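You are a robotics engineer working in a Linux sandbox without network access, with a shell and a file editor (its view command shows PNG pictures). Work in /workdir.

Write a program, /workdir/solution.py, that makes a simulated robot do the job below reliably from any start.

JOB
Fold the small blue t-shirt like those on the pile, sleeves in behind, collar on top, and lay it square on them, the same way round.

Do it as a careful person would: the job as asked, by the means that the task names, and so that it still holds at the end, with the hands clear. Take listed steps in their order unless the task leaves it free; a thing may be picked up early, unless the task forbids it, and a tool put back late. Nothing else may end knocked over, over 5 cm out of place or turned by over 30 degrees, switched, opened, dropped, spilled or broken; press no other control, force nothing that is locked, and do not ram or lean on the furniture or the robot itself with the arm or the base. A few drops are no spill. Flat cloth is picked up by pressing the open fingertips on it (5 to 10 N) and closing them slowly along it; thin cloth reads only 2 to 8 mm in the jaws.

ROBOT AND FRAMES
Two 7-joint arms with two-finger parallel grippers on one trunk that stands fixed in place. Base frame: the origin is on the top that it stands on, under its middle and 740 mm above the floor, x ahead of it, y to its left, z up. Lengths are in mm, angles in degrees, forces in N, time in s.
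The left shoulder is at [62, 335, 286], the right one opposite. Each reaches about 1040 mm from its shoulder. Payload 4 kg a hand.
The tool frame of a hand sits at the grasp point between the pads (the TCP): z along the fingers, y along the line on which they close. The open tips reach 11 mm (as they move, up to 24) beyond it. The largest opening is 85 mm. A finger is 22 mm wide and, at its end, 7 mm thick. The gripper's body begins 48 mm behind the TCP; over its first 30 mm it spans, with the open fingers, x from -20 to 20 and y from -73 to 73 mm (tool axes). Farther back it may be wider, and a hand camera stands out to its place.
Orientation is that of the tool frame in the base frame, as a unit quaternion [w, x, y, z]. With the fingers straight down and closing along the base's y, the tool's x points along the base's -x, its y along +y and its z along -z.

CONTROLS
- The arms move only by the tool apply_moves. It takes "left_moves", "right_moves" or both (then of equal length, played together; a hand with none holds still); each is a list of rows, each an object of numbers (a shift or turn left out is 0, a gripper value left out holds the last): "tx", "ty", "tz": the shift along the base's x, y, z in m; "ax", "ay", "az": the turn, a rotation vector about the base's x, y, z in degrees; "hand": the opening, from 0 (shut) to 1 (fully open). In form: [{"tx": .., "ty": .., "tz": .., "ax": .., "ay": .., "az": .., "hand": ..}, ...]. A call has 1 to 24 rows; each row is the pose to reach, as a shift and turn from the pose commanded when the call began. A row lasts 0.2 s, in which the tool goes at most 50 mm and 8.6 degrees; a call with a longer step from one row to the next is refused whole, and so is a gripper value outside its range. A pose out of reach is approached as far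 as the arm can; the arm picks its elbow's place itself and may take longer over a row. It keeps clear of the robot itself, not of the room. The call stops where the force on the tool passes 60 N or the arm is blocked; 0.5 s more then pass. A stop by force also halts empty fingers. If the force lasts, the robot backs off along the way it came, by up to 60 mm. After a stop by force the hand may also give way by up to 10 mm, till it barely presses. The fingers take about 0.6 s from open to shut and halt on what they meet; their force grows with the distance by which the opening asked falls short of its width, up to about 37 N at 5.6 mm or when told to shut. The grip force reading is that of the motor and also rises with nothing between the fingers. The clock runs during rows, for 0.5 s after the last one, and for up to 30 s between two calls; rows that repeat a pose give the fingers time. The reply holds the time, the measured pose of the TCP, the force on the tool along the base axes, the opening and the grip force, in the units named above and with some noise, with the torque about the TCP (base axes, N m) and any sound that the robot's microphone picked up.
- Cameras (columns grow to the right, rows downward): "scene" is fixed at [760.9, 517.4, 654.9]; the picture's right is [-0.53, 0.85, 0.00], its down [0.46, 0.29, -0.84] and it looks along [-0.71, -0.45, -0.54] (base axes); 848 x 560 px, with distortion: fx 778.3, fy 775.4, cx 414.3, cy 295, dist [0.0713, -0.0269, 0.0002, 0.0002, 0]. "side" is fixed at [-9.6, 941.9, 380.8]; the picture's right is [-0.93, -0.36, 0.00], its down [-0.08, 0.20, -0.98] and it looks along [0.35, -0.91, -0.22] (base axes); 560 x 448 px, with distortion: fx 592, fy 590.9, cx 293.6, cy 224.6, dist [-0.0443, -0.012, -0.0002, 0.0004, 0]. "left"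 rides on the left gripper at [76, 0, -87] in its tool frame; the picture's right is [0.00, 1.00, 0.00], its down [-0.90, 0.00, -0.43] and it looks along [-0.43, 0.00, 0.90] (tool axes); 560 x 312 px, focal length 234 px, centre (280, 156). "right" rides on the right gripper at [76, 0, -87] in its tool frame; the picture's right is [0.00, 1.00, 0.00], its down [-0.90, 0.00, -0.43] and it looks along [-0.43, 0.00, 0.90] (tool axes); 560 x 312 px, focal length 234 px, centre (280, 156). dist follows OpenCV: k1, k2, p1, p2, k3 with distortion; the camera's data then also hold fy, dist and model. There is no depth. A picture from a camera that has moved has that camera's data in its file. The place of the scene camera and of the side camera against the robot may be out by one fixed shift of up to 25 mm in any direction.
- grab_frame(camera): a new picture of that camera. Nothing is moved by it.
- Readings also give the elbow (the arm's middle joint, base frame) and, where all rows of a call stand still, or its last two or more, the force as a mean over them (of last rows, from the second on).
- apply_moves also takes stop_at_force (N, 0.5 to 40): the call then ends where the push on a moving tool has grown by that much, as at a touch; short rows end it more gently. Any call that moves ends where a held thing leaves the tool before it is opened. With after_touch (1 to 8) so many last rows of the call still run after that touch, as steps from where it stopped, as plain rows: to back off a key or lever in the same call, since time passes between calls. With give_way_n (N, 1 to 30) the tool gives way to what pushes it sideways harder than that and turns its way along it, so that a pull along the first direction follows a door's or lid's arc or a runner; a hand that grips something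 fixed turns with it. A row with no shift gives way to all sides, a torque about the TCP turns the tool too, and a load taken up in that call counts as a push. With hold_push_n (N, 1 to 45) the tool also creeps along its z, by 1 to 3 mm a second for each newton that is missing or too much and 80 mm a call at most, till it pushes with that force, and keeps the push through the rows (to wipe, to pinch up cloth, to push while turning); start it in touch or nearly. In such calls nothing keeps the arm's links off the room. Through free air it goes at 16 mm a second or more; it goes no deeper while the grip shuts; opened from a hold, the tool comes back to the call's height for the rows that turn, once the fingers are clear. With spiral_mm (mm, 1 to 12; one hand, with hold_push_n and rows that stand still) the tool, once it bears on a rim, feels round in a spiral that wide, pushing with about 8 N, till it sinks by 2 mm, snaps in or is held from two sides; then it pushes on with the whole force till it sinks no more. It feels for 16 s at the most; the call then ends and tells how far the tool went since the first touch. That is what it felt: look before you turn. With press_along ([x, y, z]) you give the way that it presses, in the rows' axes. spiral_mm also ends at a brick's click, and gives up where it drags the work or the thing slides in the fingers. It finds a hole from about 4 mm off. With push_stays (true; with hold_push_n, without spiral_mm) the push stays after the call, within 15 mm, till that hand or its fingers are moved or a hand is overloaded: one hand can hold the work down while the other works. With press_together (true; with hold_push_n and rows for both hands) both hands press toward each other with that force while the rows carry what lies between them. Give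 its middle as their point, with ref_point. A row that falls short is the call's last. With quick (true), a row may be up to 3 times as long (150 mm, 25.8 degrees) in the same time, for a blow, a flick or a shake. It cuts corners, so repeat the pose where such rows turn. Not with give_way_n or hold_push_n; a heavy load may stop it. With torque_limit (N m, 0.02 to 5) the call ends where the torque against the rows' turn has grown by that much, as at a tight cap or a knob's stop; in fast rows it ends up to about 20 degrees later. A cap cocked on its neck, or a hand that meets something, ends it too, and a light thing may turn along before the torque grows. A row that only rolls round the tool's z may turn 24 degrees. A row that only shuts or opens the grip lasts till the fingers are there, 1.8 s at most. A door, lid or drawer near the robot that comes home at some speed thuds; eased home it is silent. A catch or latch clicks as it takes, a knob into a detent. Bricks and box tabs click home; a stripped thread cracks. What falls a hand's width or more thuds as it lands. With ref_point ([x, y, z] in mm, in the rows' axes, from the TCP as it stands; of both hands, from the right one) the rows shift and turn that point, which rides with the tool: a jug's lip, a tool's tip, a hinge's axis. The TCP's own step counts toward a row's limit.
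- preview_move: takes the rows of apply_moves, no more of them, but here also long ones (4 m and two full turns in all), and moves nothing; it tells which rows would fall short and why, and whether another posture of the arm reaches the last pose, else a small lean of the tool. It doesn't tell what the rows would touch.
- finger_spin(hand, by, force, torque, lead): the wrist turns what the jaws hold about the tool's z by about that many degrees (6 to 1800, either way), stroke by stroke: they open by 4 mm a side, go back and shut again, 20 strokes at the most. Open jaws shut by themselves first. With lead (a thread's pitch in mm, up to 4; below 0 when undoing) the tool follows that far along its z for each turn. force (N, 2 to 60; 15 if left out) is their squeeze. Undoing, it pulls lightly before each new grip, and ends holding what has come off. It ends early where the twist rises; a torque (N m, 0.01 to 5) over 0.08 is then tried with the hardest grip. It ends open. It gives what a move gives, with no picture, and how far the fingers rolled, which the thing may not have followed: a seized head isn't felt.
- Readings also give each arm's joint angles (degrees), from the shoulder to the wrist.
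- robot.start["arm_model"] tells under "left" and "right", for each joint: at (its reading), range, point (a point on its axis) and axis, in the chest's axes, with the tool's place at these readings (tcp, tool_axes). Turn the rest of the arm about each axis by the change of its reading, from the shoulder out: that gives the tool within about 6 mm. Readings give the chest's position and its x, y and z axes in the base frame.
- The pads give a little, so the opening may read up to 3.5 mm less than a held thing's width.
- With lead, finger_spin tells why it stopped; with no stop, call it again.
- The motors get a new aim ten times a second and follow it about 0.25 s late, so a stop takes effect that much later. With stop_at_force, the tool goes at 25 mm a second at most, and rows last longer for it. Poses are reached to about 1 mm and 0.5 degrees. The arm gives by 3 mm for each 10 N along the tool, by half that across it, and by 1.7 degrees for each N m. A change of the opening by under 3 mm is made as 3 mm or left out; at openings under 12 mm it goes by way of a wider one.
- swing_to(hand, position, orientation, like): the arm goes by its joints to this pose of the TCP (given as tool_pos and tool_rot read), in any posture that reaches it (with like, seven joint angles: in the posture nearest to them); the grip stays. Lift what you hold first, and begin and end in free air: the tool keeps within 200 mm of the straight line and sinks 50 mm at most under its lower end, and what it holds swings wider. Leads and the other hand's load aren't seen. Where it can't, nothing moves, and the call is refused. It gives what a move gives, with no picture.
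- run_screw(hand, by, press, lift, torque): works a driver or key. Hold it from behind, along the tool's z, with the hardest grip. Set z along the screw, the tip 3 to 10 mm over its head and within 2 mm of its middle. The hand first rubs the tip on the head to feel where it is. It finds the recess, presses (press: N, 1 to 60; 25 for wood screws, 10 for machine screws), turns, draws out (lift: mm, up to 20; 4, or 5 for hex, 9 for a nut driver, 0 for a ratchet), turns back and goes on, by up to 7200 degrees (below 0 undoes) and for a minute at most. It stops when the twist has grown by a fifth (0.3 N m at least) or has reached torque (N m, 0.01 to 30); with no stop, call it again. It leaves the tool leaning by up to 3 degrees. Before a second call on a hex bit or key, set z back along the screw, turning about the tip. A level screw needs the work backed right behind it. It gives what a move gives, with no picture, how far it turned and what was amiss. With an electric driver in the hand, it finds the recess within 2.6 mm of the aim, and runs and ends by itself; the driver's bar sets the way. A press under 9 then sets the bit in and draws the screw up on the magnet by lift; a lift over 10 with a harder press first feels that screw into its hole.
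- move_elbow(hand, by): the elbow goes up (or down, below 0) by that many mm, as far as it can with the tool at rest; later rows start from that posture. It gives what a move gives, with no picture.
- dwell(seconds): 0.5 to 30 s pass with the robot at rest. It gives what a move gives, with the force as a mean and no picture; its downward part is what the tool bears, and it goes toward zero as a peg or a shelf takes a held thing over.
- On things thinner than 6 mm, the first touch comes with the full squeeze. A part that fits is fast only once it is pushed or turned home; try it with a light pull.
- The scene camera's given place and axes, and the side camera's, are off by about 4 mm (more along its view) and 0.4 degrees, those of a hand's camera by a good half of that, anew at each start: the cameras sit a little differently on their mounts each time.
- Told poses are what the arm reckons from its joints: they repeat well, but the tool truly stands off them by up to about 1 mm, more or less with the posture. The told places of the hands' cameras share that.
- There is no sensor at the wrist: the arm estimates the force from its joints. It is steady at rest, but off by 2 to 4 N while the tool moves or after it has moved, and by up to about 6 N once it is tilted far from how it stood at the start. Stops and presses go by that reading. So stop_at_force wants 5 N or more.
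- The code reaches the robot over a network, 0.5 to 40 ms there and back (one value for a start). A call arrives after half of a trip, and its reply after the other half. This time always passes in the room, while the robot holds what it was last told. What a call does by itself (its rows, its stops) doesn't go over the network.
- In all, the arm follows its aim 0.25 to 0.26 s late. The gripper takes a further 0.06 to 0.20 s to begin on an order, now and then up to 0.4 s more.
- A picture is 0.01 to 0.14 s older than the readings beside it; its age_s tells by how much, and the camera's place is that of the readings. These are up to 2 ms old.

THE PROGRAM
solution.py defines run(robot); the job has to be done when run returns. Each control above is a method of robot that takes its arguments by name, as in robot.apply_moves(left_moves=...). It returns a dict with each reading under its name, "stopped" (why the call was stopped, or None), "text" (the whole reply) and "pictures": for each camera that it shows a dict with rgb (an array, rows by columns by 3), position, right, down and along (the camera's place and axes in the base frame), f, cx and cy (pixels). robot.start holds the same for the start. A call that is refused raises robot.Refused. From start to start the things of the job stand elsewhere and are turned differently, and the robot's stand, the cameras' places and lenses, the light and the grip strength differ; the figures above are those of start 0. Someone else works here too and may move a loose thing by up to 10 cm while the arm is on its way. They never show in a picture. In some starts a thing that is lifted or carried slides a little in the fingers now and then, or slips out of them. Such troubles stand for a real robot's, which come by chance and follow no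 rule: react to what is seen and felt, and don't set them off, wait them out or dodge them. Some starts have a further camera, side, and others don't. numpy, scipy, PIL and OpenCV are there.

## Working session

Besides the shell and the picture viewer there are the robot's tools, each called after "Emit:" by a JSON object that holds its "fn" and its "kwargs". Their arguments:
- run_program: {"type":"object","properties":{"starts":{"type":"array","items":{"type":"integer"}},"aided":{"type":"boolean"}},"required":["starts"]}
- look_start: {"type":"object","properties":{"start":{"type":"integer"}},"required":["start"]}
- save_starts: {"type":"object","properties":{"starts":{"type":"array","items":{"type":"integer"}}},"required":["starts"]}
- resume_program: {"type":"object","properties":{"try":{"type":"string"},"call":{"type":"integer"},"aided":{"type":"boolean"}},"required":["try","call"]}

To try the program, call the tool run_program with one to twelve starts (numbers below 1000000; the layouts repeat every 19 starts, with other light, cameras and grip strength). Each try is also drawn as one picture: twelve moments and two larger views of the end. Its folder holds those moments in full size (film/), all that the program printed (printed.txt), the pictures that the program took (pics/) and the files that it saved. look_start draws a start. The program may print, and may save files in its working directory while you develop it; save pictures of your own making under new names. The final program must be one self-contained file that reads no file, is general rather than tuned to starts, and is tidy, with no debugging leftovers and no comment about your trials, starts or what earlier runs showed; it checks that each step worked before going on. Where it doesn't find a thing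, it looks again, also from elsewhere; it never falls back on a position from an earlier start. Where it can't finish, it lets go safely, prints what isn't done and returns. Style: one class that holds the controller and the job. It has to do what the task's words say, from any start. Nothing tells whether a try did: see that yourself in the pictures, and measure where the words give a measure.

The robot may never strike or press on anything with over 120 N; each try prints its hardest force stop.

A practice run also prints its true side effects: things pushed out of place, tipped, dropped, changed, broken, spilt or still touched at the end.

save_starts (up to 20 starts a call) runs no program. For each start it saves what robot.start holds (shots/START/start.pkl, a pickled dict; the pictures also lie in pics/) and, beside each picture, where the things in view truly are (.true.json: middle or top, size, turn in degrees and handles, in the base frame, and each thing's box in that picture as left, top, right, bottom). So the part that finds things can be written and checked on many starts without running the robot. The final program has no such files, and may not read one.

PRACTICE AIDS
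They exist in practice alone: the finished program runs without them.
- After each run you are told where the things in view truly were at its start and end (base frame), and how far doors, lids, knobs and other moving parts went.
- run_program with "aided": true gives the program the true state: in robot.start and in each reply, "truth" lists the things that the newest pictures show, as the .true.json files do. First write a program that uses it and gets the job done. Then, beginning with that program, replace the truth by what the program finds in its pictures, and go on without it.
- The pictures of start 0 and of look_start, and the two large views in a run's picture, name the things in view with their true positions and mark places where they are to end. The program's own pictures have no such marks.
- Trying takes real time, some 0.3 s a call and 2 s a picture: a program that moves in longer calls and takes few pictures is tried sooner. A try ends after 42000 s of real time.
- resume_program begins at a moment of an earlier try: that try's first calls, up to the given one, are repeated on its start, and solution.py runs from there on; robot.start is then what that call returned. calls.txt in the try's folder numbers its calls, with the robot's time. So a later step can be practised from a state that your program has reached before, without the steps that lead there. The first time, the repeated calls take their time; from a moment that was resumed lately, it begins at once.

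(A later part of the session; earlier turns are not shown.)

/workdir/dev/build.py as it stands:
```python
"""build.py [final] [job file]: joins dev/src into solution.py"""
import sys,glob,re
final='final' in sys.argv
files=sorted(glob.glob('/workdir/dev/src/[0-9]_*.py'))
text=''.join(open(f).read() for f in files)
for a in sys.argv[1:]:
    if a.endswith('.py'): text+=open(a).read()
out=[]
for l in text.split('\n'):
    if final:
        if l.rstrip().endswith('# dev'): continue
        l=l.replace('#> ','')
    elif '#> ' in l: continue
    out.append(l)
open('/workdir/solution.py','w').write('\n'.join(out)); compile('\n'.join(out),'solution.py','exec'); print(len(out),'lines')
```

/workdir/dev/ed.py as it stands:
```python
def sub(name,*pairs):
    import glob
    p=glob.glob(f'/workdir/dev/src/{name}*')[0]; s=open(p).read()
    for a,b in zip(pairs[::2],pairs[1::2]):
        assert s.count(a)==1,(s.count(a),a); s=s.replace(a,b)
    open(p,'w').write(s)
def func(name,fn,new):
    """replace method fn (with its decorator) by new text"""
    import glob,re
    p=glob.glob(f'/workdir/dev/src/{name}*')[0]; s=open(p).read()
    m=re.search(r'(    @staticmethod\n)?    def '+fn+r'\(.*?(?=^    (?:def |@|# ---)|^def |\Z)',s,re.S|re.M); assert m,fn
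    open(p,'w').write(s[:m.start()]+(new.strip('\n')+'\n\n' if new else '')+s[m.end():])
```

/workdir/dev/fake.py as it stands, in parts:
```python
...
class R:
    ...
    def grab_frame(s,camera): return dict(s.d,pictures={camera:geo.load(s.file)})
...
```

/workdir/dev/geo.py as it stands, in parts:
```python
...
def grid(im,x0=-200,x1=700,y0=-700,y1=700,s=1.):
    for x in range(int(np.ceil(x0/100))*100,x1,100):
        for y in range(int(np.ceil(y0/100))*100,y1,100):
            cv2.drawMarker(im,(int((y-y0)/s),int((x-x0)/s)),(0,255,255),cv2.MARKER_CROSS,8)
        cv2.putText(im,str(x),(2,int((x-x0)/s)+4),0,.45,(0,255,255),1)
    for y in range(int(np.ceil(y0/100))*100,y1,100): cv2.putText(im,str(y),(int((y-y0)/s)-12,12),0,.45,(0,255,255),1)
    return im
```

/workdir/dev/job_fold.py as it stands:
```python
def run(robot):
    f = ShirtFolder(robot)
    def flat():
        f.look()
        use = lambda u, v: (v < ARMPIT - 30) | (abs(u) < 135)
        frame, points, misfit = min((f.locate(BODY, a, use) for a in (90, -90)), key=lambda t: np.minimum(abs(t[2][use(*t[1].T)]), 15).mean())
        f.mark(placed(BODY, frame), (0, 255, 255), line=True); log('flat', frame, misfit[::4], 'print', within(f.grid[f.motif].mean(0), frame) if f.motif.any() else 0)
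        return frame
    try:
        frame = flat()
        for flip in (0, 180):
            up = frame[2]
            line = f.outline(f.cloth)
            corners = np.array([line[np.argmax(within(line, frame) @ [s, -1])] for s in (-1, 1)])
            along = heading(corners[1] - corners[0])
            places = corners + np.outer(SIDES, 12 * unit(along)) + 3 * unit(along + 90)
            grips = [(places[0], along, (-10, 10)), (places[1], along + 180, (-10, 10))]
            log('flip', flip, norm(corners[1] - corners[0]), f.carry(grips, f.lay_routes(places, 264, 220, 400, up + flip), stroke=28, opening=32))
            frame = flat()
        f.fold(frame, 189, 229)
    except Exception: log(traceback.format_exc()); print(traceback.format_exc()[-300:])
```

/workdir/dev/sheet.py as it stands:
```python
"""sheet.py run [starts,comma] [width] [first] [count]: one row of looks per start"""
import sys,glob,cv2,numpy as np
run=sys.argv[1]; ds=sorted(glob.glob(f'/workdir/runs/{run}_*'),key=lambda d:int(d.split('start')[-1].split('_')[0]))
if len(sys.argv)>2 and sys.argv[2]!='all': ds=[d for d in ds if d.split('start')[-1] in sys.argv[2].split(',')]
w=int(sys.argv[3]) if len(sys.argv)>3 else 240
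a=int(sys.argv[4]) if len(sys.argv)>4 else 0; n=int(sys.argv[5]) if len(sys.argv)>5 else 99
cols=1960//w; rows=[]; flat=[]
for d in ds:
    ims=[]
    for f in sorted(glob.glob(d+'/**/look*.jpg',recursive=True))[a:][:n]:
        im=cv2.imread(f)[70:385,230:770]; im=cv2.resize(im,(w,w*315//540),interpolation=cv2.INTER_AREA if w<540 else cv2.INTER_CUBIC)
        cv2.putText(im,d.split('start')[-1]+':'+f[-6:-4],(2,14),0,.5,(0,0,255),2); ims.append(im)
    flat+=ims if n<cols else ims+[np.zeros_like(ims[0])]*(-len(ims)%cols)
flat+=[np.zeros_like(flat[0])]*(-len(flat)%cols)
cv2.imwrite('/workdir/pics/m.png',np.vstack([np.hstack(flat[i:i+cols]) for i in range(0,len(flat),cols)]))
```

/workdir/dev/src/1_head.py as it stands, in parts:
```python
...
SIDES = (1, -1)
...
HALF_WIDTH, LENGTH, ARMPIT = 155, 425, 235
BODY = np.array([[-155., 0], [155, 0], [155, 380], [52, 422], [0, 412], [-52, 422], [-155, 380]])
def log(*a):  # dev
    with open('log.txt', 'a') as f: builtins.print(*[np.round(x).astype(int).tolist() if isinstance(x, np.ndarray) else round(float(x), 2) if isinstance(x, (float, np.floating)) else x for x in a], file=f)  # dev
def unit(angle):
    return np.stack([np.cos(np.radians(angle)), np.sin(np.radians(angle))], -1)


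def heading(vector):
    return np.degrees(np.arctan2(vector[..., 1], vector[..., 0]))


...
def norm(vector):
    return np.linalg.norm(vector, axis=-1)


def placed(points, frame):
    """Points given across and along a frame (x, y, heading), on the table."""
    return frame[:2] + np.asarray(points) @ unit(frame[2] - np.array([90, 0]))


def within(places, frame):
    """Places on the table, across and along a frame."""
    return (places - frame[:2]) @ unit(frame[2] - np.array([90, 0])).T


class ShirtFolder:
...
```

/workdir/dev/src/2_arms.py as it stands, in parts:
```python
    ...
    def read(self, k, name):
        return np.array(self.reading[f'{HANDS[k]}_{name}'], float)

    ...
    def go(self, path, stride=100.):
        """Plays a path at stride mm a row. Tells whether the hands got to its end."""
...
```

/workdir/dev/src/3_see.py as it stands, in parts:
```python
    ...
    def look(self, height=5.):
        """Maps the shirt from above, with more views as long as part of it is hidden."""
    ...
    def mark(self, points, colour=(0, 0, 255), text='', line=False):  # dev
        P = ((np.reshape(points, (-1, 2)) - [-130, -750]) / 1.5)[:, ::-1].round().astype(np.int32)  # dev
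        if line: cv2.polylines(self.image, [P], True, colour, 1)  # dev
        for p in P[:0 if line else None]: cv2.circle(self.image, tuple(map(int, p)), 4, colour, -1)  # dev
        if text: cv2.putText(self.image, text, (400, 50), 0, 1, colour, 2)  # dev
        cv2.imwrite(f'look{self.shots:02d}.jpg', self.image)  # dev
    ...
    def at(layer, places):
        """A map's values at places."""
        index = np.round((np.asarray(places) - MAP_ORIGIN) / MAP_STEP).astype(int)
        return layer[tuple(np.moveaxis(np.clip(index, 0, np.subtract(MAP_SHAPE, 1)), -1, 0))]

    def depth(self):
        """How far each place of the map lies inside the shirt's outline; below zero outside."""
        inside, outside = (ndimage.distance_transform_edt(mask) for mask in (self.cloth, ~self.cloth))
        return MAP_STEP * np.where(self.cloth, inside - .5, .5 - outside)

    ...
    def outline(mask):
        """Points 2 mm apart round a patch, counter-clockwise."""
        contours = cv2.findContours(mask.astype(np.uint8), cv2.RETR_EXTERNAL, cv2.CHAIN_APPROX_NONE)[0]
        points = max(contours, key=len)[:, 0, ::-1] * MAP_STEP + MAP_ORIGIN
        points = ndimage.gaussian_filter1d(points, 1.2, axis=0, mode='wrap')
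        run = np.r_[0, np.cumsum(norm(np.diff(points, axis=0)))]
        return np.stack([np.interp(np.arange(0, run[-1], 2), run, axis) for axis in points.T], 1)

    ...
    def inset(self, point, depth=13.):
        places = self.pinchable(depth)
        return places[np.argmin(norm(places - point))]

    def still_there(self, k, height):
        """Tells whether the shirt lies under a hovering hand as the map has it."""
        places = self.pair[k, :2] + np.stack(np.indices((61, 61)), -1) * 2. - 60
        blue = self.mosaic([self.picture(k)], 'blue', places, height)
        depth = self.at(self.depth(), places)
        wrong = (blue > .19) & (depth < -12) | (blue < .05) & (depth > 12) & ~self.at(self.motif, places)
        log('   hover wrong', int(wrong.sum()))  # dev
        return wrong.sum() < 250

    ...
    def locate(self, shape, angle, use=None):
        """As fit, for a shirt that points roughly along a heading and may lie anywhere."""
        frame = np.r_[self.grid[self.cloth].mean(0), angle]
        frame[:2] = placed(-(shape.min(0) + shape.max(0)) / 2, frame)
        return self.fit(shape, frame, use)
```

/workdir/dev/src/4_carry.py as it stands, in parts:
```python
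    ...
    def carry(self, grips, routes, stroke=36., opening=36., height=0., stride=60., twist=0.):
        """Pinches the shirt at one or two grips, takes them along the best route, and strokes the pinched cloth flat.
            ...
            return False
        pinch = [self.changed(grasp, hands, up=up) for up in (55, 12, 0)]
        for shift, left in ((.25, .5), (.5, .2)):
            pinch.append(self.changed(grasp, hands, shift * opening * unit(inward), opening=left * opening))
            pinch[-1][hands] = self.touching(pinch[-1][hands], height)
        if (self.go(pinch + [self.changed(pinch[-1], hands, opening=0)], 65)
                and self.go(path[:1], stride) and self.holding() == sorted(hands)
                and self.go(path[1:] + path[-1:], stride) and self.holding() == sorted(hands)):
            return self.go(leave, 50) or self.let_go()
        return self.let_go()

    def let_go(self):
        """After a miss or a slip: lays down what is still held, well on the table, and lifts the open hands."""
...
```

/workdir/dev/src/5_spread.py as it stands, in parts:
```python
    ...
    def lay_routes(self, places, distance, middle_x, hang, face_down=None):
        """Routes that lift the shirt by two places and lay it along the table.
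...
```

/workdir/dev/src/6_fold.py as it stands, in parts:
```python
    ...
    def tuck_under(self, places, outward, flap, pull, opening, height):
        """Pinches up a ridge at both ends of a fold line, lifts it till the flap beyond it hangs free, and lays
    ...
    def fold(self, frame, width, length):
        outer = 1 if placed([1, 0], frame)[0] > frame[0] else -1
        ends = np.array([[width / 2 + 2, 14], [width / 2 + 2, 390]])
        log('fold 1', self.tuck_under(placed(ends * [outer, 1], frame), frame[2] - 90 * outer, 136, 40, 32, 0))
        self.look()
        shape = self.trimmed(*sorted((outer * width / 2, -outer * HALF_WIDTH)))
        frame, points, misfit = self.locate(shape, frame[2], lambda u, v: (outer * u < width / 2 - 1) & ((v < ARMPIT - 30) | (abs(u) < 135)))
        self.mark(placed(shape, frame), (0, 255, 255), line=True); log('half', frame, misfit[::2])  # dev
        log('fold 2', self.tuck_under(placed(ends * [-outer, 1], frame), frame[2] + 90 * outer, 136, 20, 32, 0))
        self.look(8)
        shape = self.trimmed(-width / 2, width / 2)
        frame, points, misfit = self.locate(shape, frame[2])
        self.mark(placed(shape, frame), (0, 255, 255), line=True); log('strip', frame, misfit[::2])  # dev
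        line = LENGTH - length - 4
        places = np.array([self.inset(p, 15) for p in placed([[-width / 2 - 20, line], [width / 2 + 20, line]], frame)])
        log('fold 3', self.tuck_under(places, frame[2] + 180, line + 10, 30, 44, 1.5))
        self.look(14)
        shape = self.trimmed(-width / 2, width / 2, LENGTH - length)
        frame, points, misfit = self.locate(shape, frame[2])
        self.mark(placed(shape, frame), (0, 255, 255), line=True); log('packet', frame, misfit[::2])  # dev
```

```bash
cd /workdir; grep -v "^      \|rows\|hover\|gaps" runs/010_start14/log.txt | cut -c1-300; python3 dev/sheet.py 010 14 650
```

```text
LOOK 1 area 135820 motif 0 clock 118.2
   truth ["{'name': 'small blue t-shirt', 'centre': [245.0, 31.0, 5.0], 'corners': [[430.0, 171.0, 11.0], [41.0, 157.0, 6.0], [81.0, -180.0, 10.0], [394.0, -196.0, 8.0]], 'top_z': 27.0, 'own_corners': [[385.0, -195.0, 13.0], [95.0, -173.0, 2.0], [55.0, 162.0, 12.0], [374.0, 162.0, 14.0]], 'lies_open
flat [245, -190, 89] [-3, 0, 2, 2, -1, -1, -3, -4, -2, 5, 0, 1, 2, 2, 2, 1, 3, 4, 17, 27, 31, 2, -5, -5, -6, 0, 5, 8, -1, -1, -4, 5, 29, 50, 20, 2, 5, 5, 6, 7, 9, 9, 7] print 0
  carry [[95.0, -177.0], [383.0, -191.0]] plans [(1.0, [0, 1]), (1.0, [0, 1]), (4.1, [1, 0]), (4.2, [1, 0]), (4.9, [0, 1]), (4.9, [0, 1])] took 3.59
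flip 0 311.88 True
LOOK 2 area 128160 motif 1508 clock 144.2
   truth ["{'name': 'small blue t-shirt', 'centre': [229.0, 8.0, 5.0], 'corners': [[417.0, -118.0, 8.0], [374.0, 206.0, 16.0], [69.0, 181.0, 11.0], [-1.0, -107.0, 3.0]], 'top_z': 30.0, 'own_corners': [[366.0, 181.0, 30.0], [80.0, 155.0, 7.0], [7.0, -113.0, 6.0], [355.0, -94.0, 1.0]], 'lies_open': 0.
flat [219, 200, -86] [-1, -3, -1, 1, 1, 1, -1, -3, -6, -4, 0, -1, 1, 3, 3, 5, 9, 36, 56, 34, 8, -19, -23, -22, -19, -24, -25, -24, -24, -27, -29, -17, 10, 23, 22, 17, 2, 0, 0, 0, 0, 3, 5] print [-6, 244]
  carry [[363.0, 202.0], [77.0, 177.0]] plans [(2.3, [0, 1]), (2.5, [0, 1]), (2.6, [0, 1]), (2.6, [0, 1]), (4.2, [1, 0]), (4.2, [1, 0])] took 5.05
flip 180 311.79 True
LOOK 3 area 127052 motif 1480 clock 173.7
   truth ["{'name': 'small blue t-shirt', 'centre': [232.0, -10.0, 5.0], 'corners': [[424.0, -135.0, 6.0], [376.0, 189.0, 13.0], [64.0, 158.0, 7.0], [77.0, -169.0, 15.0]], 'top_z': 32.0, 'own_corners': [[365.0, 169.0, 25.0], [77.0, 129.0, 9.0], [91.0, -112.0, 1.0], [360.0, -108.0, 1.0]], 'lies_open'
flat [217, 180, -84] [0, -1, 0, 0, 1, 1, -1, -1, -2, -1, 0, 1, 2, 4, 7, 6, 15, 42, 37, 31, 9, -18, -23, -22, -18, -26, -23, -18, -26, -26, -27, -14, 13, 20, 20, 18, 1, 1, 1, 1, 2, 3, 9] print [1, 240]
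  carry [[314.0, 176.0], [353.0, -198.0]] plans [(0.0, [0, 1]), (0.0, [0, 1]), (0.0, [0, 1]), (0.0, [0, 1])] took 0.28
  LET GO [0]
fold 1 False
LOOK 4 area 125740 motif 1468 clock 192.7
   truth ["{'name': 'small blue t-shirt', 'centre': [232.0, -10.0, 5.0], 'corners': [[422.0, -137.0, 9.0], [368.0, 176.0, 14.0], [67.0, 160.0, 7.0], [78.0, -169.0, 16.0]], 'top_z': 30.0, 'own_corners': [[334.0, 144.0, 19.0], [80.0, 131.0, 9.0], [91.0, -112.0, 1.0], [359.0, -107.0, 1.0]], 'lies_open'
half [216, 182, -84] [-1, 0, 0, 0, 1, 1, 1, 1, 0, -1, -2, -2, -3, -2, -2, -2, -1, -3, -3, -2, -2, 0, 1, 1, 2, 4, 3, 5, 7, 18, 32, 43, 38, 34, 31, 26, 16, 3, -11, -24, -23, -23, -22, -22, -18, -18, -24, -24, -23, -23, -21, -18, -20, -23, -17, -4, 10, 24, 39, 54, 68, 81, 81, 78, 70, 65, 62, 63, 63, 63
  carry [[121.0, 158.0], [157.0, -216.0]] plans [(8.6, [0, 1])] took 0.14
  LET GO [0]
fold 2 False
LOOK 5 area 123748 motif 1452 clock 210.7
   truth ["{'name': 'small blue t-shirt', 'centre': [232.0, -10.0, 6.0], 'corners': [[422.0, -137.0, 9.0], [369.0, 176.0, 14.0], [80.0, 162.0, 10.0], [77.0, -167.0, 16.0]], 'top_z': 30.0, 'own_corners': [[335.0, 145.0, 19.0], [96.0, 132.0, 6.0], [90.0, -110.0, 1.0], [359.0, -108.0, 1.0]], 'lies_open
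strip [170, 182, -90] [5, 3, 0, -2, -5, -10, -15, -11, -11, -14, -16, -17, -7, -2, -2, 0, 2, 2, 2, 2, 0, 0, 0, -2, -3, 1, 16, 31, 29, 24, 17, 15, 8, 1, -10, -24, -38, -45, -45, -42, -34, -27, -18, -11, -16, -26, -23, -19, 0, 16, 32, 48, 63, 79, 95, 111, 127, 138, 133, 128, 126, 125, 124, 122, 121, 1
  carry [[284.0, -10.0], [92.0, -10.0]] plans [(12.9, [0, 1]), (13.0, [1, 0]), (19.6, [1, 0]), (20.9, [0, 1]), (24.6, [1, 0]), (25.1, [0, 1])] took 0.63
fold 3 True
LOOK 6 area 65848 motif 1400 clock 236.7
   truth ["{'name': 'small blue t-shirt', 'centre': [223.0, -54.0, 10.0], 'corners': [[412.0, -110.0, 9.0], [360.0, 19.0, 11.0], [81.0, 55.0, 12.0], [67.0, -157.0, 11.0]], 'top_z': 38.0, 'own_corners': [[326.0, -106.0, 2.0], [79.0, -149.0, 2.0], [37.0, -58.0, 3.0], [369.0, -123.0, 6.0]], 'lies_open'
packet [172, 250, -93] [-4, -2, -3, -2, -1, 0, 0, 1, 0, -1, -3, -8, -11, -5, 6, 13, 20, 28, 33, 22, 9, 0, -1, 1, -2, 1, -10, -16, -12, -10, -8, -9, -13, -14, -8, -2, 15, 30, 45, 61, 76, 92, 96, 80, 65, 49, 34, 19, 4]
```

View /workdir/pics/m.png

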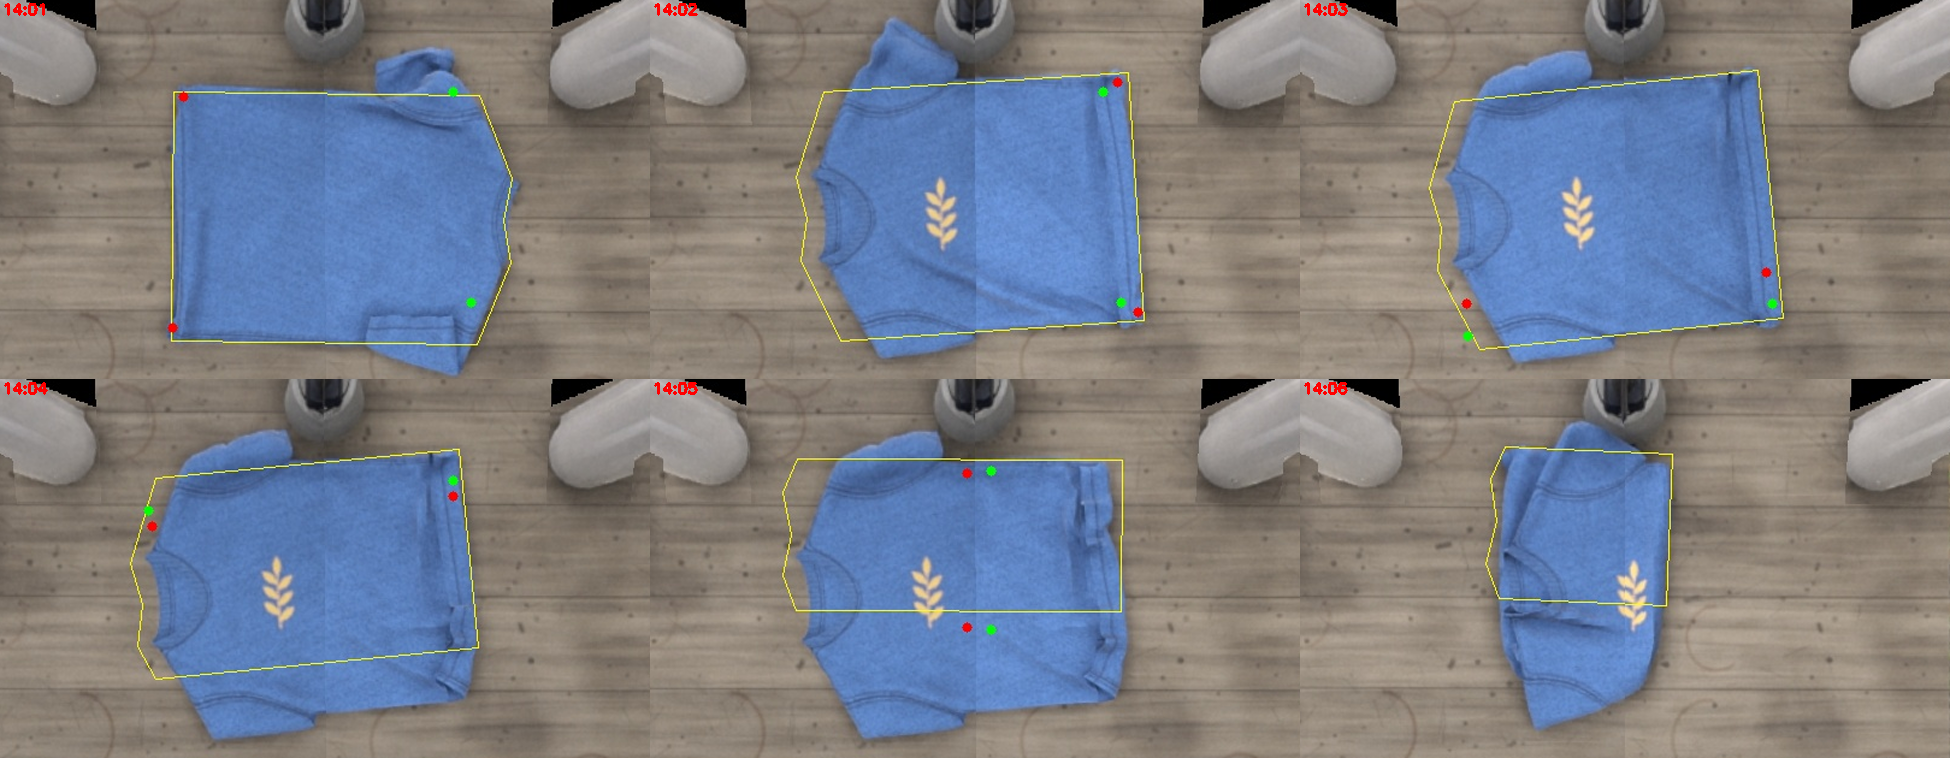

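```bash
cd /workdir/dev; python3 - <<'EOF'
from ed import *
sub('4',"""            return self.go(leave, 50) or self.let_go()
""","""            for part in [[]] + [[p] for p in leave[:3]] if getattr(self, 'film', 0) else ():  # dev
                self.go(part, 50); self.film += 1; leave = leave[len(part):]  # dev
                for c in ('scene', 'left', 'right'): cv2.imwrite(f'f{self.film}_{c}.png', self.robot.grab_frame(camera=c)['pictures'][c]['rgb'][..., ::-1])  # dev
            return self.go(leave, 50) or self.let_go()
""")
s=open('job_fold.py').read().replace("for flip in (0, 180):","f.film = 1\n        for flip in (0,):").replace("        f.fold(frame, 189, 229)\n","")
open('job_a.py','w').write(s)
EOF
python3 build.py job_a.py; tail -32 ../runs/010_start14/log.txt | grep "^      \|rows" | cut -c1-150 | tail -12; python3 -c "
import cv2; im=cv2.imread('/workdir/runs/010_start14/film.png'); cv2.imwrite('/workdir/pics/n.png',im[400:])"
```

```text
786 lines
  [227.8] rows 5 real 2422 
      l [287, 64, 138, 0, -21, -3, 40] err [0, 0, 1, 0] F [-1, 0, -1] w 40.0 q [17, 30, -26, 104, -3, 62, -40] el [262, 274, 651]
      r [89, 64, 141, 0, -35, 14, 40] err [0, 0, 0, 0] F [-2, -2, -3] w 40.0 q [15, 46, -64, 114, 5, 41, -73] el [351, -260, 581]
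  [229.9] rows 4 real 2479 
      l [225, 130, 310, 0, 16, 0, 85] err [0, 0, 1, 0] F [1, 0, -2] w 85.2 q [15, -17, -38, 114, 3, 70, -53] el [-60, 370, 687]
      r [225, -130, 310, 0, 16, 0, 85] err [0, 0, 0, 0] F [2, -1, 0] w 85.2 q [-40, 22, -130, 114, 33, 82, -97] el [166, -439, 678]
  [236.0] rows swing real 2626 
      l [225, 130, 310, 0, 16, 0, 85] err [0, -1, 0, 0] F [1, 0, -2] w 85.2 q [15, -17, -38, 114, 3, 70, -53] el [-59, 369, 688]
      r [225, -130, 340, 0, 16, 0, 85] err [0, 0, 0, 0] F [2, -1, -1] w 85.2 q [58, -14, -9, 110, 13, 78, -68] el [10, -418, 694]
  [236.7] rows 1 real 2647 
      l [225, 130, 310, 0, 16, 0, 85] err [0, -1, 0, 0] F [1, 0, -2] w 85.2 q [15, -17, -38, 114, 3, 70, -53] el [-59, 369, 688]
      r [225, -130, 310, 0, 16, 0, 85] err [0, 0, 0, 0] F [1, 0, 0] w 85.2 q [57, -13, -9, 115, 13, 72, -70] el [13, -412, 696]
```

Emit:
{"fn": "resume_program", "kwargs": {"try": "007_start14", "call": 62, "aided": true}}

```text
start 14: the program ran to its end; ended at 152 s after 31 calls; force stops 0; side effects: none; picture: runs/011_start14/film.png
truly, at the start (base frame, mm): small blue t-shirt middle [144.0, -153.0, 26.0], its own corners (two of the hem, then the upper outer ends) [[159.0, -165.0, 1.0], [142.0, -100.0, 1.0], [130.0, -60.0, 5.0], [188.0, -242.0, 1.0]], the middle of its top edge [174.0, -42.0, 1.0], 24% lying open; folded old t-shirt middle [136.0, -520.0, 31.0], turned -89.0 degrees; folded old t-shirt middle [135.0, -528.0, 10.0], turned -91.0 degrees
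truly, at the end (base frame, mm): small blue t-shirt middle [219.0, 6.0, 5.0], its own corners (two of the hem, then the upper outer ends) [[365.0, 182.0, 14.0], [63.0, 164.0, 5.0], [16.0, -118.0, 7.0], [354.0, -96.0, 1.0]], the middle of its top edge [229.0, -188.0, 2.0], 85% lying open
```

```bash
cd /workdir; python3 - <<'EOF'
import cv2,numpy as np
d='runs/011_start14/'
cols=[np.vstack([cv2.resize(cv2.imread(f'{d}f{i}_scene.png')[270:430,250:530],(490,280),interpolation=cv2.INTER_CUBIC)]+[cv2.resize(cv2.imread(f'{d}f{i}_{c}.png'),(490,273)) for c in ('left','right')]) for i in (2,3,4,5)]
cv2.imwrite('pics/m.png',np.hstack(cols))
EOF
```

```text
(no output)
```

View /workdir/pics/m.png

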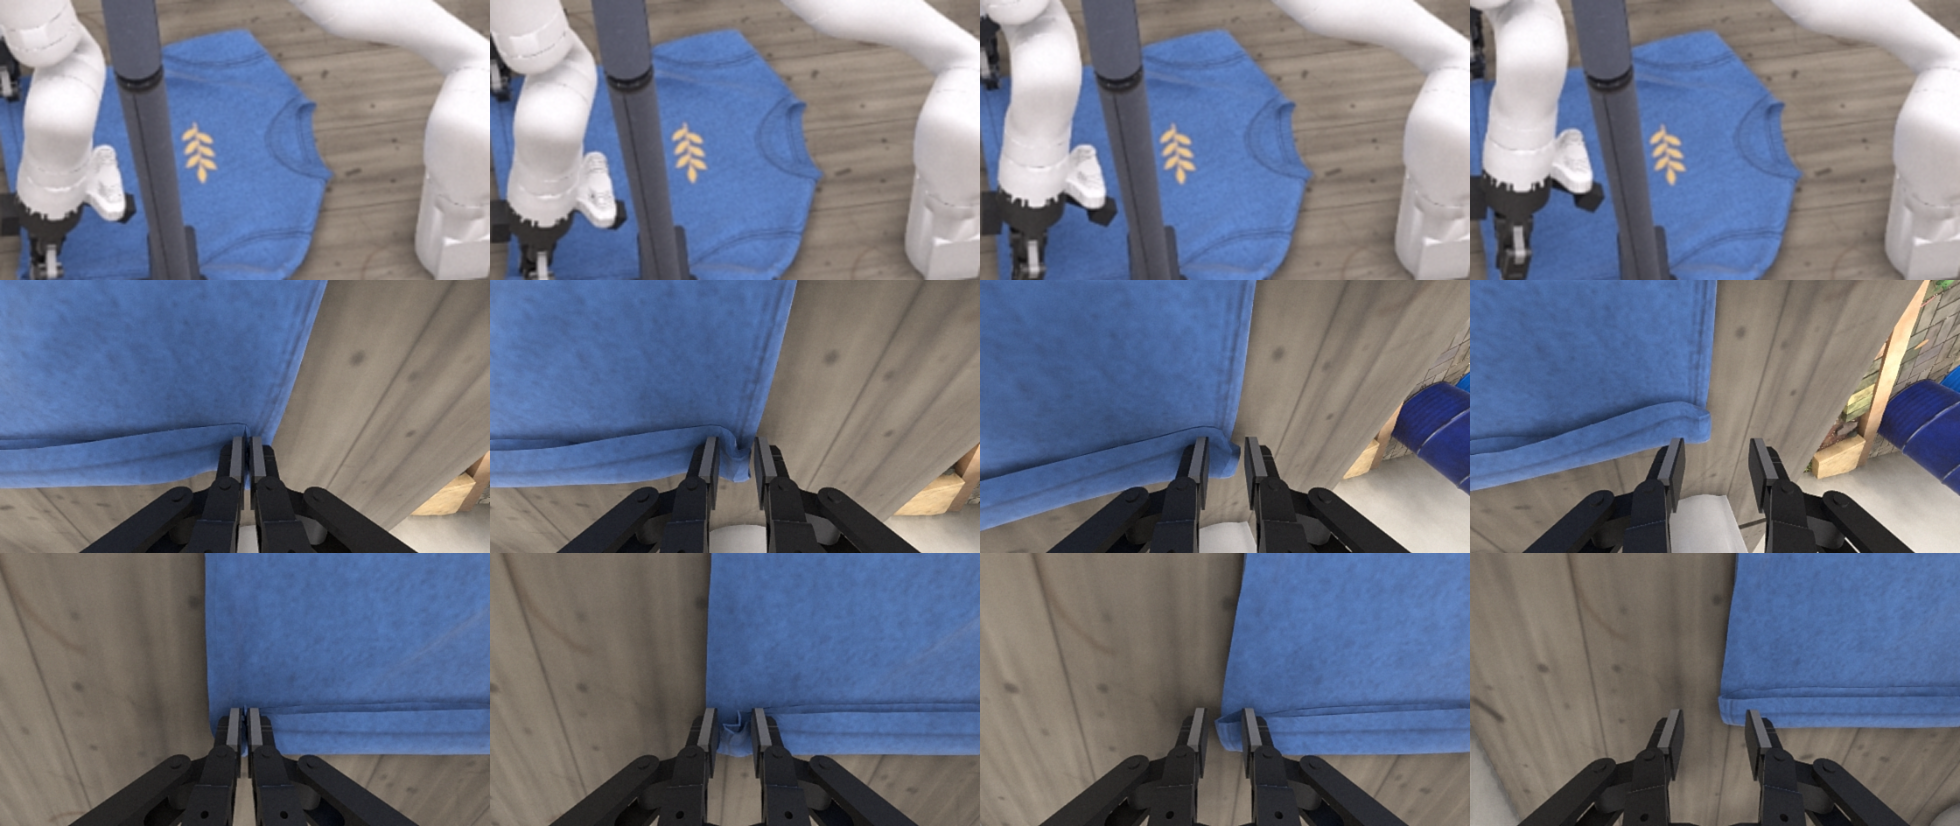

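View /workdir/pics/n.png

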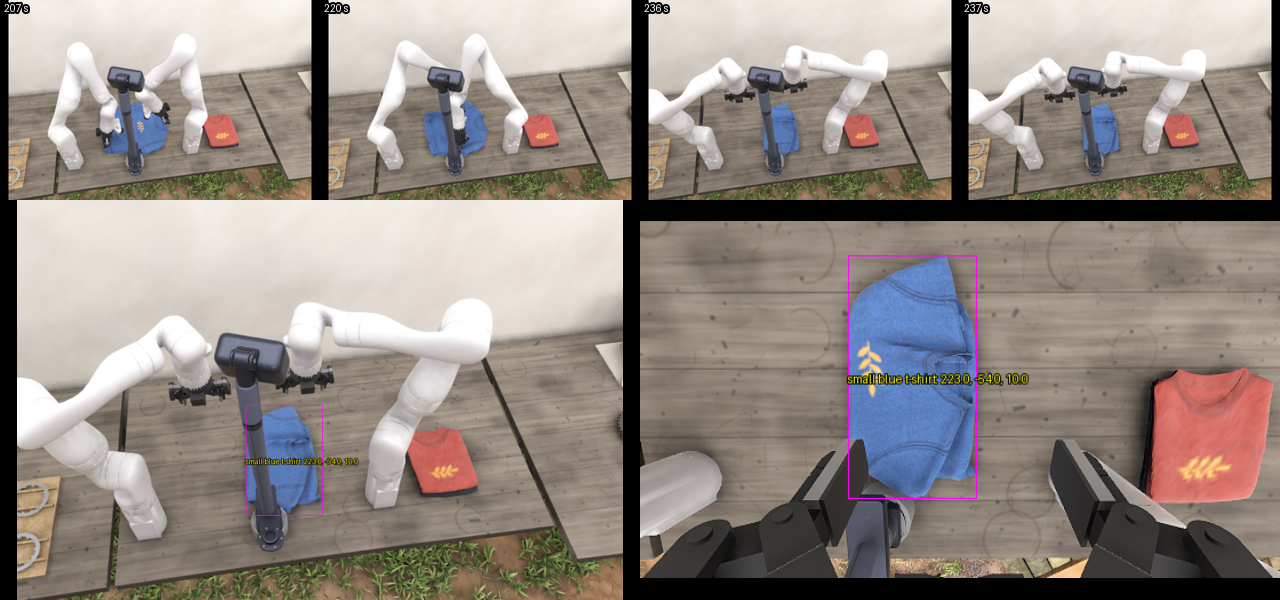

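```bash
cd /workdir/dev; python3 - <<'EOF'
from ed import *
sub('3',"""    def still_there(""","""    def span(self, start, end, depth):
        \"\"\"The first and the last place on a line that lie so deep inside the shirt.\"\"\"
        line = np.linspace(start, end, int(norm(end - start)))
        inside = line[self.at(self.depth(), line) >= depth]
        if not len(inside):
            raise RuntimeError('the shirt is not where it was seen')
        return inside[[0, -1]]

    def still_there(""")
sub('6',"ends = np.array([[width / 2 + 2, 14], [width / 2 + 2, 390]])","ends = np.array([[width / 2 + 2, -30], [width / 2 + 2, 450]])",
"self.tuck_under(placed(ends * [outer, 1], frame),","self.tuck_under(self.span(*placed(ends * [outer, 1], frame), 9),",
"self.tuck_under(placed(ends * [-outer, 1], frame),","self.tuck_under(self.span(*placed(ends * [-outer, 1], frame), 9),",
"np.array([self.inset(p, 15) for p in placed([[-width / 2 - 20, line], [width / 2 + 20, line]], frame)])","self.span(*placed([[-width, line], [width, line]], frame), 12)")
EOF
cat > job_fold.py <<'EOF'
def run(robot):
    f = ShirtFolder(robot)
    def flat():
        f.look()
        use = lambda u, v: (v < ARMPIT - 30)
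        frame, points, misfit = min((f.locate(BODY, a, use) for a in (90, -90)), key=lambda t: np.minimum(abs(t[2][use(*t[1].T)]), 15).mean())
        f.mark(placed(BODY, frame), (0, 255, 255), line=True); log('flat', frame, misfit[::4], 'print', within(f.grid[f.motif].mean(0), frame) if f.motif.any() else 0)
        return frame
    def hold(places, distance, down):
        along = heading(places[1] - places[0])
        grips = [(places[0], along, (-10, 10)), (places[1], along + 180, (-10, 10))]
        log('hold', norm(places[1] - places[0]), f.carry(grips, f.lay_routes(places, distance, 220, 400, down), stroke=28, opening=32))
    try:
        frame = flat()
        places = np.array([f.span(*placed([[u, 300], [u, 450]], frame), 6)[1] for u in (-140, 140)])
        hold(places, 252, frame[2] + 180)
        frame = flat()
        line = f.outline(f.cloth)
        corners = np.array([line[np.argmax(within(line, frame) @ [s, -1])] for s in (-1, 1)])
        along = heading(corners[1] - corners[0])
        hold(corners + np.outer(SIDES, 12 * unit(along)) + 4 * unit(along + 90), 262, frame[2] + 180)
        f.fold(flat(), 189, 229)
    except Exception: log(traceback.format_exc()); print(traceback.format_exc()[-300:])
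EOF
python3 build.py job_fold.py
```

```text
796 lines
```

Emit:
{"fn": "resume_program", "kwargs": {"try": "007_start14", "call": 62, "aided": true}}

```text
start 14: the program ran to its end; ended at 231 s after 63 calls; force stops 0; side effects: none; picture: runs/012_start14/film.png
truly, at the start (base frame, mm): small blue t-shirt middle [144.0, -153.0, 26.0], its own corners (two of the hem, then the upper outer ends) [[159.0, -165.0, 1.0], [142.0, -100.0, 1.0], [130.0, -60.0, 5.0], [188.0, -242.0, 1.0]], the middle of its top edge [174.0, -42.0, 1.0], 24% lying open; folded old t-shirt middle [136.0, -520.0, 31.0], turned -89.0 degrees; folded old t-shirt middle [135.0, -528.0, 10.0], turned -91.0 degrees
truly, at the end (base frame, mm): small blue t-shirt middle [262.0, -38.0, 13.0], its own corners (two of the hem, then the upper outer ends) [[357.0, -79.0, 2.0], [153.0, -90.0, 1.0], [241.0, -92.0, 1.0], [307.0, -81.0, 1.0]], the middle of its top edge [268.0, -163.0, 2.0], 37% lying open
```

```bash
cd /workdir; grep -v "^      \|rows\|hover\|gaps\|truth" runs/012_start14/log.txt | cut -c1-250; python3 dev/sheet.py 012 14 650
```

```text
LOOK 1 area 135884 motif 0 clock 118.2
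flat [246, -190, 90] [-4, 0, 3, 2, 1, -1, -3, -2, -1, 7, 0, 0, 2, 2, 2, 2, 4, 6, 19, 29, 30, 1, -6, -5, -7, -1, 5, 8, -2, -2, -5, 4, 29, 48, 17, 0, 4, 4, 6, 6, 8, 10, 8] print 0
  carry [[106.0, 182.0], [386.0, 183.0]] plans [(0.6, [1, 0]), (0.6, [1, 0]), (4.1, [0, 1]), (4.2, [0, 1]), (5.0, [1, 0]), (5.0, [1, 0])] took 3.36
hold 280.0 True
LOOK 2 area 113628 motif 1300 clock 144.9
flat [211, 153, -85] [-8, -3, 0, 1, 4, 5, 2, -1, -4, -8, 1, 1, 0, 1, -2, -1, 0, 2, 29, 23, -7, -38, -61, -67, -72, -69, -59, -60, -48, -31, -25, -15, 0, 12, 15, -6, -16, -11, -6, -1, 2, 5, 4] print [20, 244]
  carry [[358.0, 150.0], [72.0, 123.0]] plans [(1.2, [0, 1]), (1.3, [0, 1]), (14.0, [0, 1]), (14.0, [0, 1]), (18.0, [0, 1]), (40.3, [0, 1])] took 3.48
hold 287.68 True
LOOK 3 area 140744 motif 1456 clock 166.2
flat [218, 179, -85] [-2, 1, 0, -1, 0, -1, 0, 0, 1, 0, 4, 4, 3, 1, 4, 2, 5, 7, 26, 36, 33, 15, 11, 12, 13, 13, 16, 14, 11, 11, 10, 20, 35, 35, 15, 3, 3, 3, 2, 2, 3, 3, 2] print [-2, 279]
  carry [[314.0, 178.0], [346.0, -218.0]] plans [(0.0, [0, 1]), (0.0, [0, 1]), (0.0, [0, 1]), (0.0, [0, 1])] took 0.41
fold 1 True
LOOK 4 area 115732 motif 1448 clock 186.8
half [277, 184, -87] [3, 2, 0, 1, 0, 1, 0, 1, 0, 0, 1, 0, 1, 2, 1, 0, 0, 1, 2, 1, 0, -1, -1, 0, -1, 0, 0, 0, 0, -1, 2, 5, 18, 34, 48, 49, 41, 27, 13, 6, 9, 11, 11, 12, 12, 11, 14, 13, 14, 11, 11, 10, 14, 14, 10, 11, 10, 9, 8, 8, 7, 8, 7, 8, 9, 8, 8, 
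  carry [[181.0, 170.0], [203.0, -226.0]] plans [(5.2, [0, 1])] took 0.13
fold 2 True
LOOK 5 area 89156 motif 1364 clock 211.9
strip [263, 183, -87] [4, 3, 2, 1, 1, 0, 1, 0, 0, -1, 0, -1, 15, 25, 24, 23, 23, 23, 22, 22, 21, 20, 18, 18, 17, 16, 16, 15, 16, 17, 20, 21, 24, 25, 26, 28, 21, 14, 10, 1, 3, 5, 9, 12, 6, -2, -1, 0, 0, -1, 0, 1, 1, 1, 0, 1, -1, 0, 1, 0, 0, 0, 1, 0, 0
  carry [[355.0, -5.0], [174.0, -15.0]] plans [(0.1, [0, 1]), (0.2, [1, 0]), (1.2, [1, 0]), (1.3, [0, 1]), (2.6, [1, 0]), (2.6, [0, 1])] took 0.61
fold 3 True
LOOK 6 area 54552 motif 1356 clock 230.7
packet [242, 255, -90] [10, 13, 14, 14, 14, 12, 11, 9, 7, 3, -1, -5, -3, -3, -1, 0, 3, 6, 9, 11, 6, 4, 2, -2, -6, 2, 1, 2, 10, 11, 6, 1, -1, 0, 10, 9, 22, 36, 50, 60, 56, 52, 46, 42, 39, 38, 36, 31, 16]
```

View /workdir/pics/m.png

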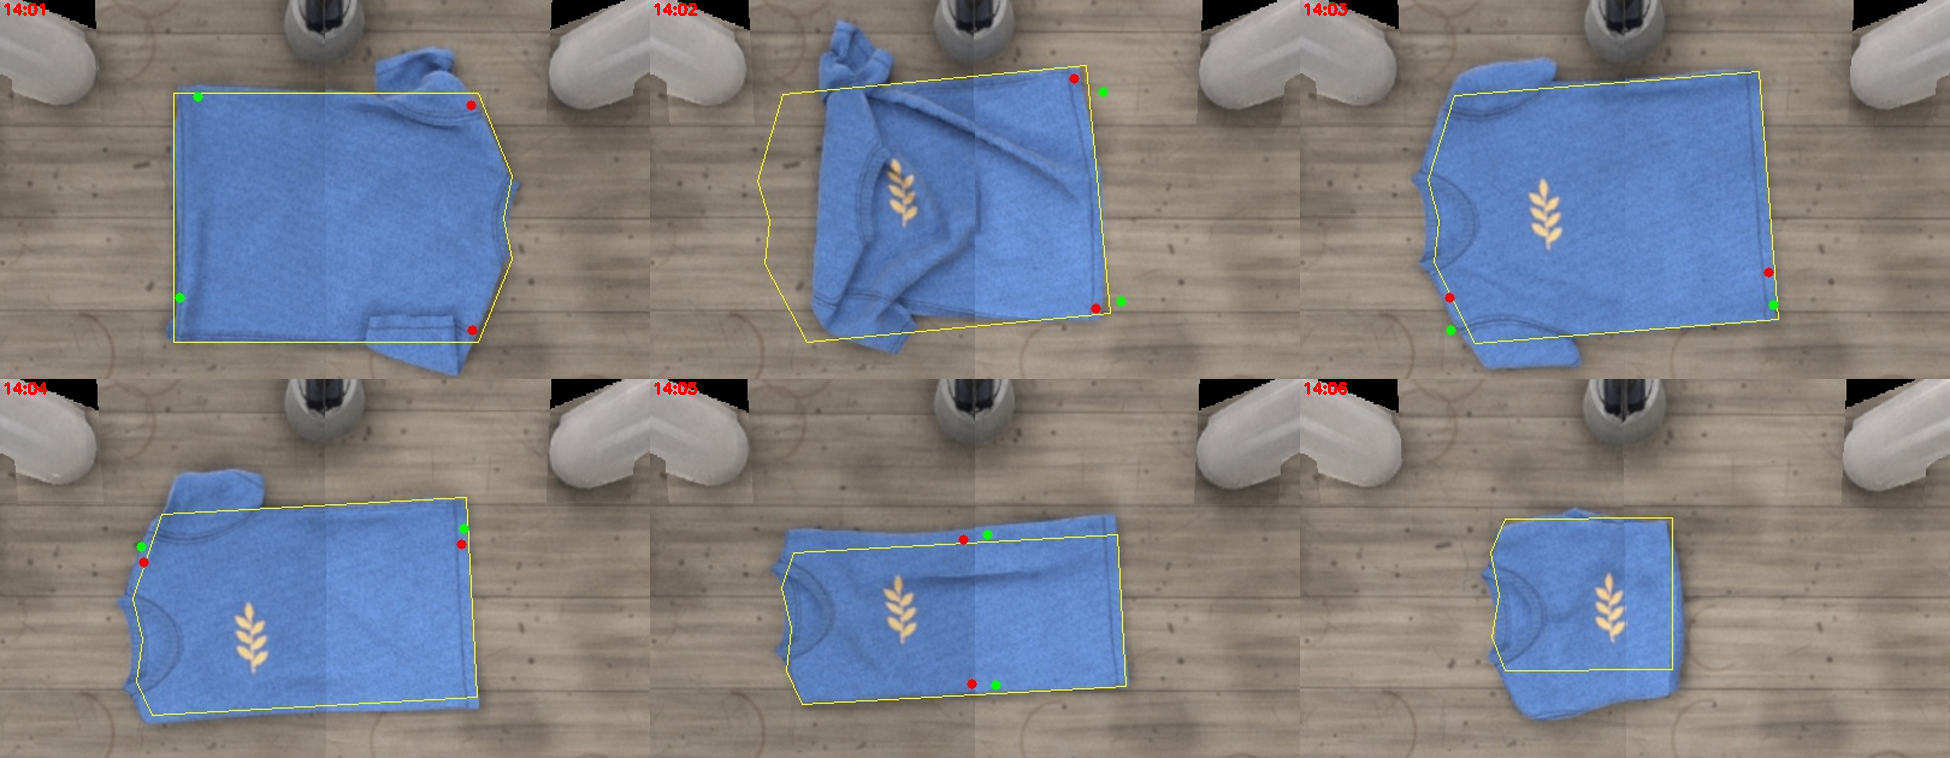

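```bash
cd /workdir; grep -n " 166\.[0-9] s" runs/012_start14/calls.txt; ls runs/012_start14/pics | grep png | tail -4; ls runs/012_start14/film; python3 - <<'EOF'
import cv2,numpy as np,glob
fs=sorted(glob.glob('runs/012_start14/pics/*t.png'))[-2:]
ims=[cv2.resize(cv2.imread(f)[10:210,x:x+200],None,fx=3.2,fy=3.2,interpolation=cv2.INTER_CUBIC) for f,x in zip(fs,(270,140))]
cv2.imwrite('pics/m.png',np.hstack(ims))
EOF
```

```text
87:87 166.2 s apply_moves
88:88 166.2 s grab_frame
89:89 166.3 s grab_frame
143_left.png
144_right.png
151_left.png
152_right.png
00_117s.png
01_125s.png
02_134s.png
03_144s.png
04_152s.png
05_161s.png
06_171s.png
07_182s.png
08_196s.png
09_208s.png
10_222s.png
11_231s.png
```

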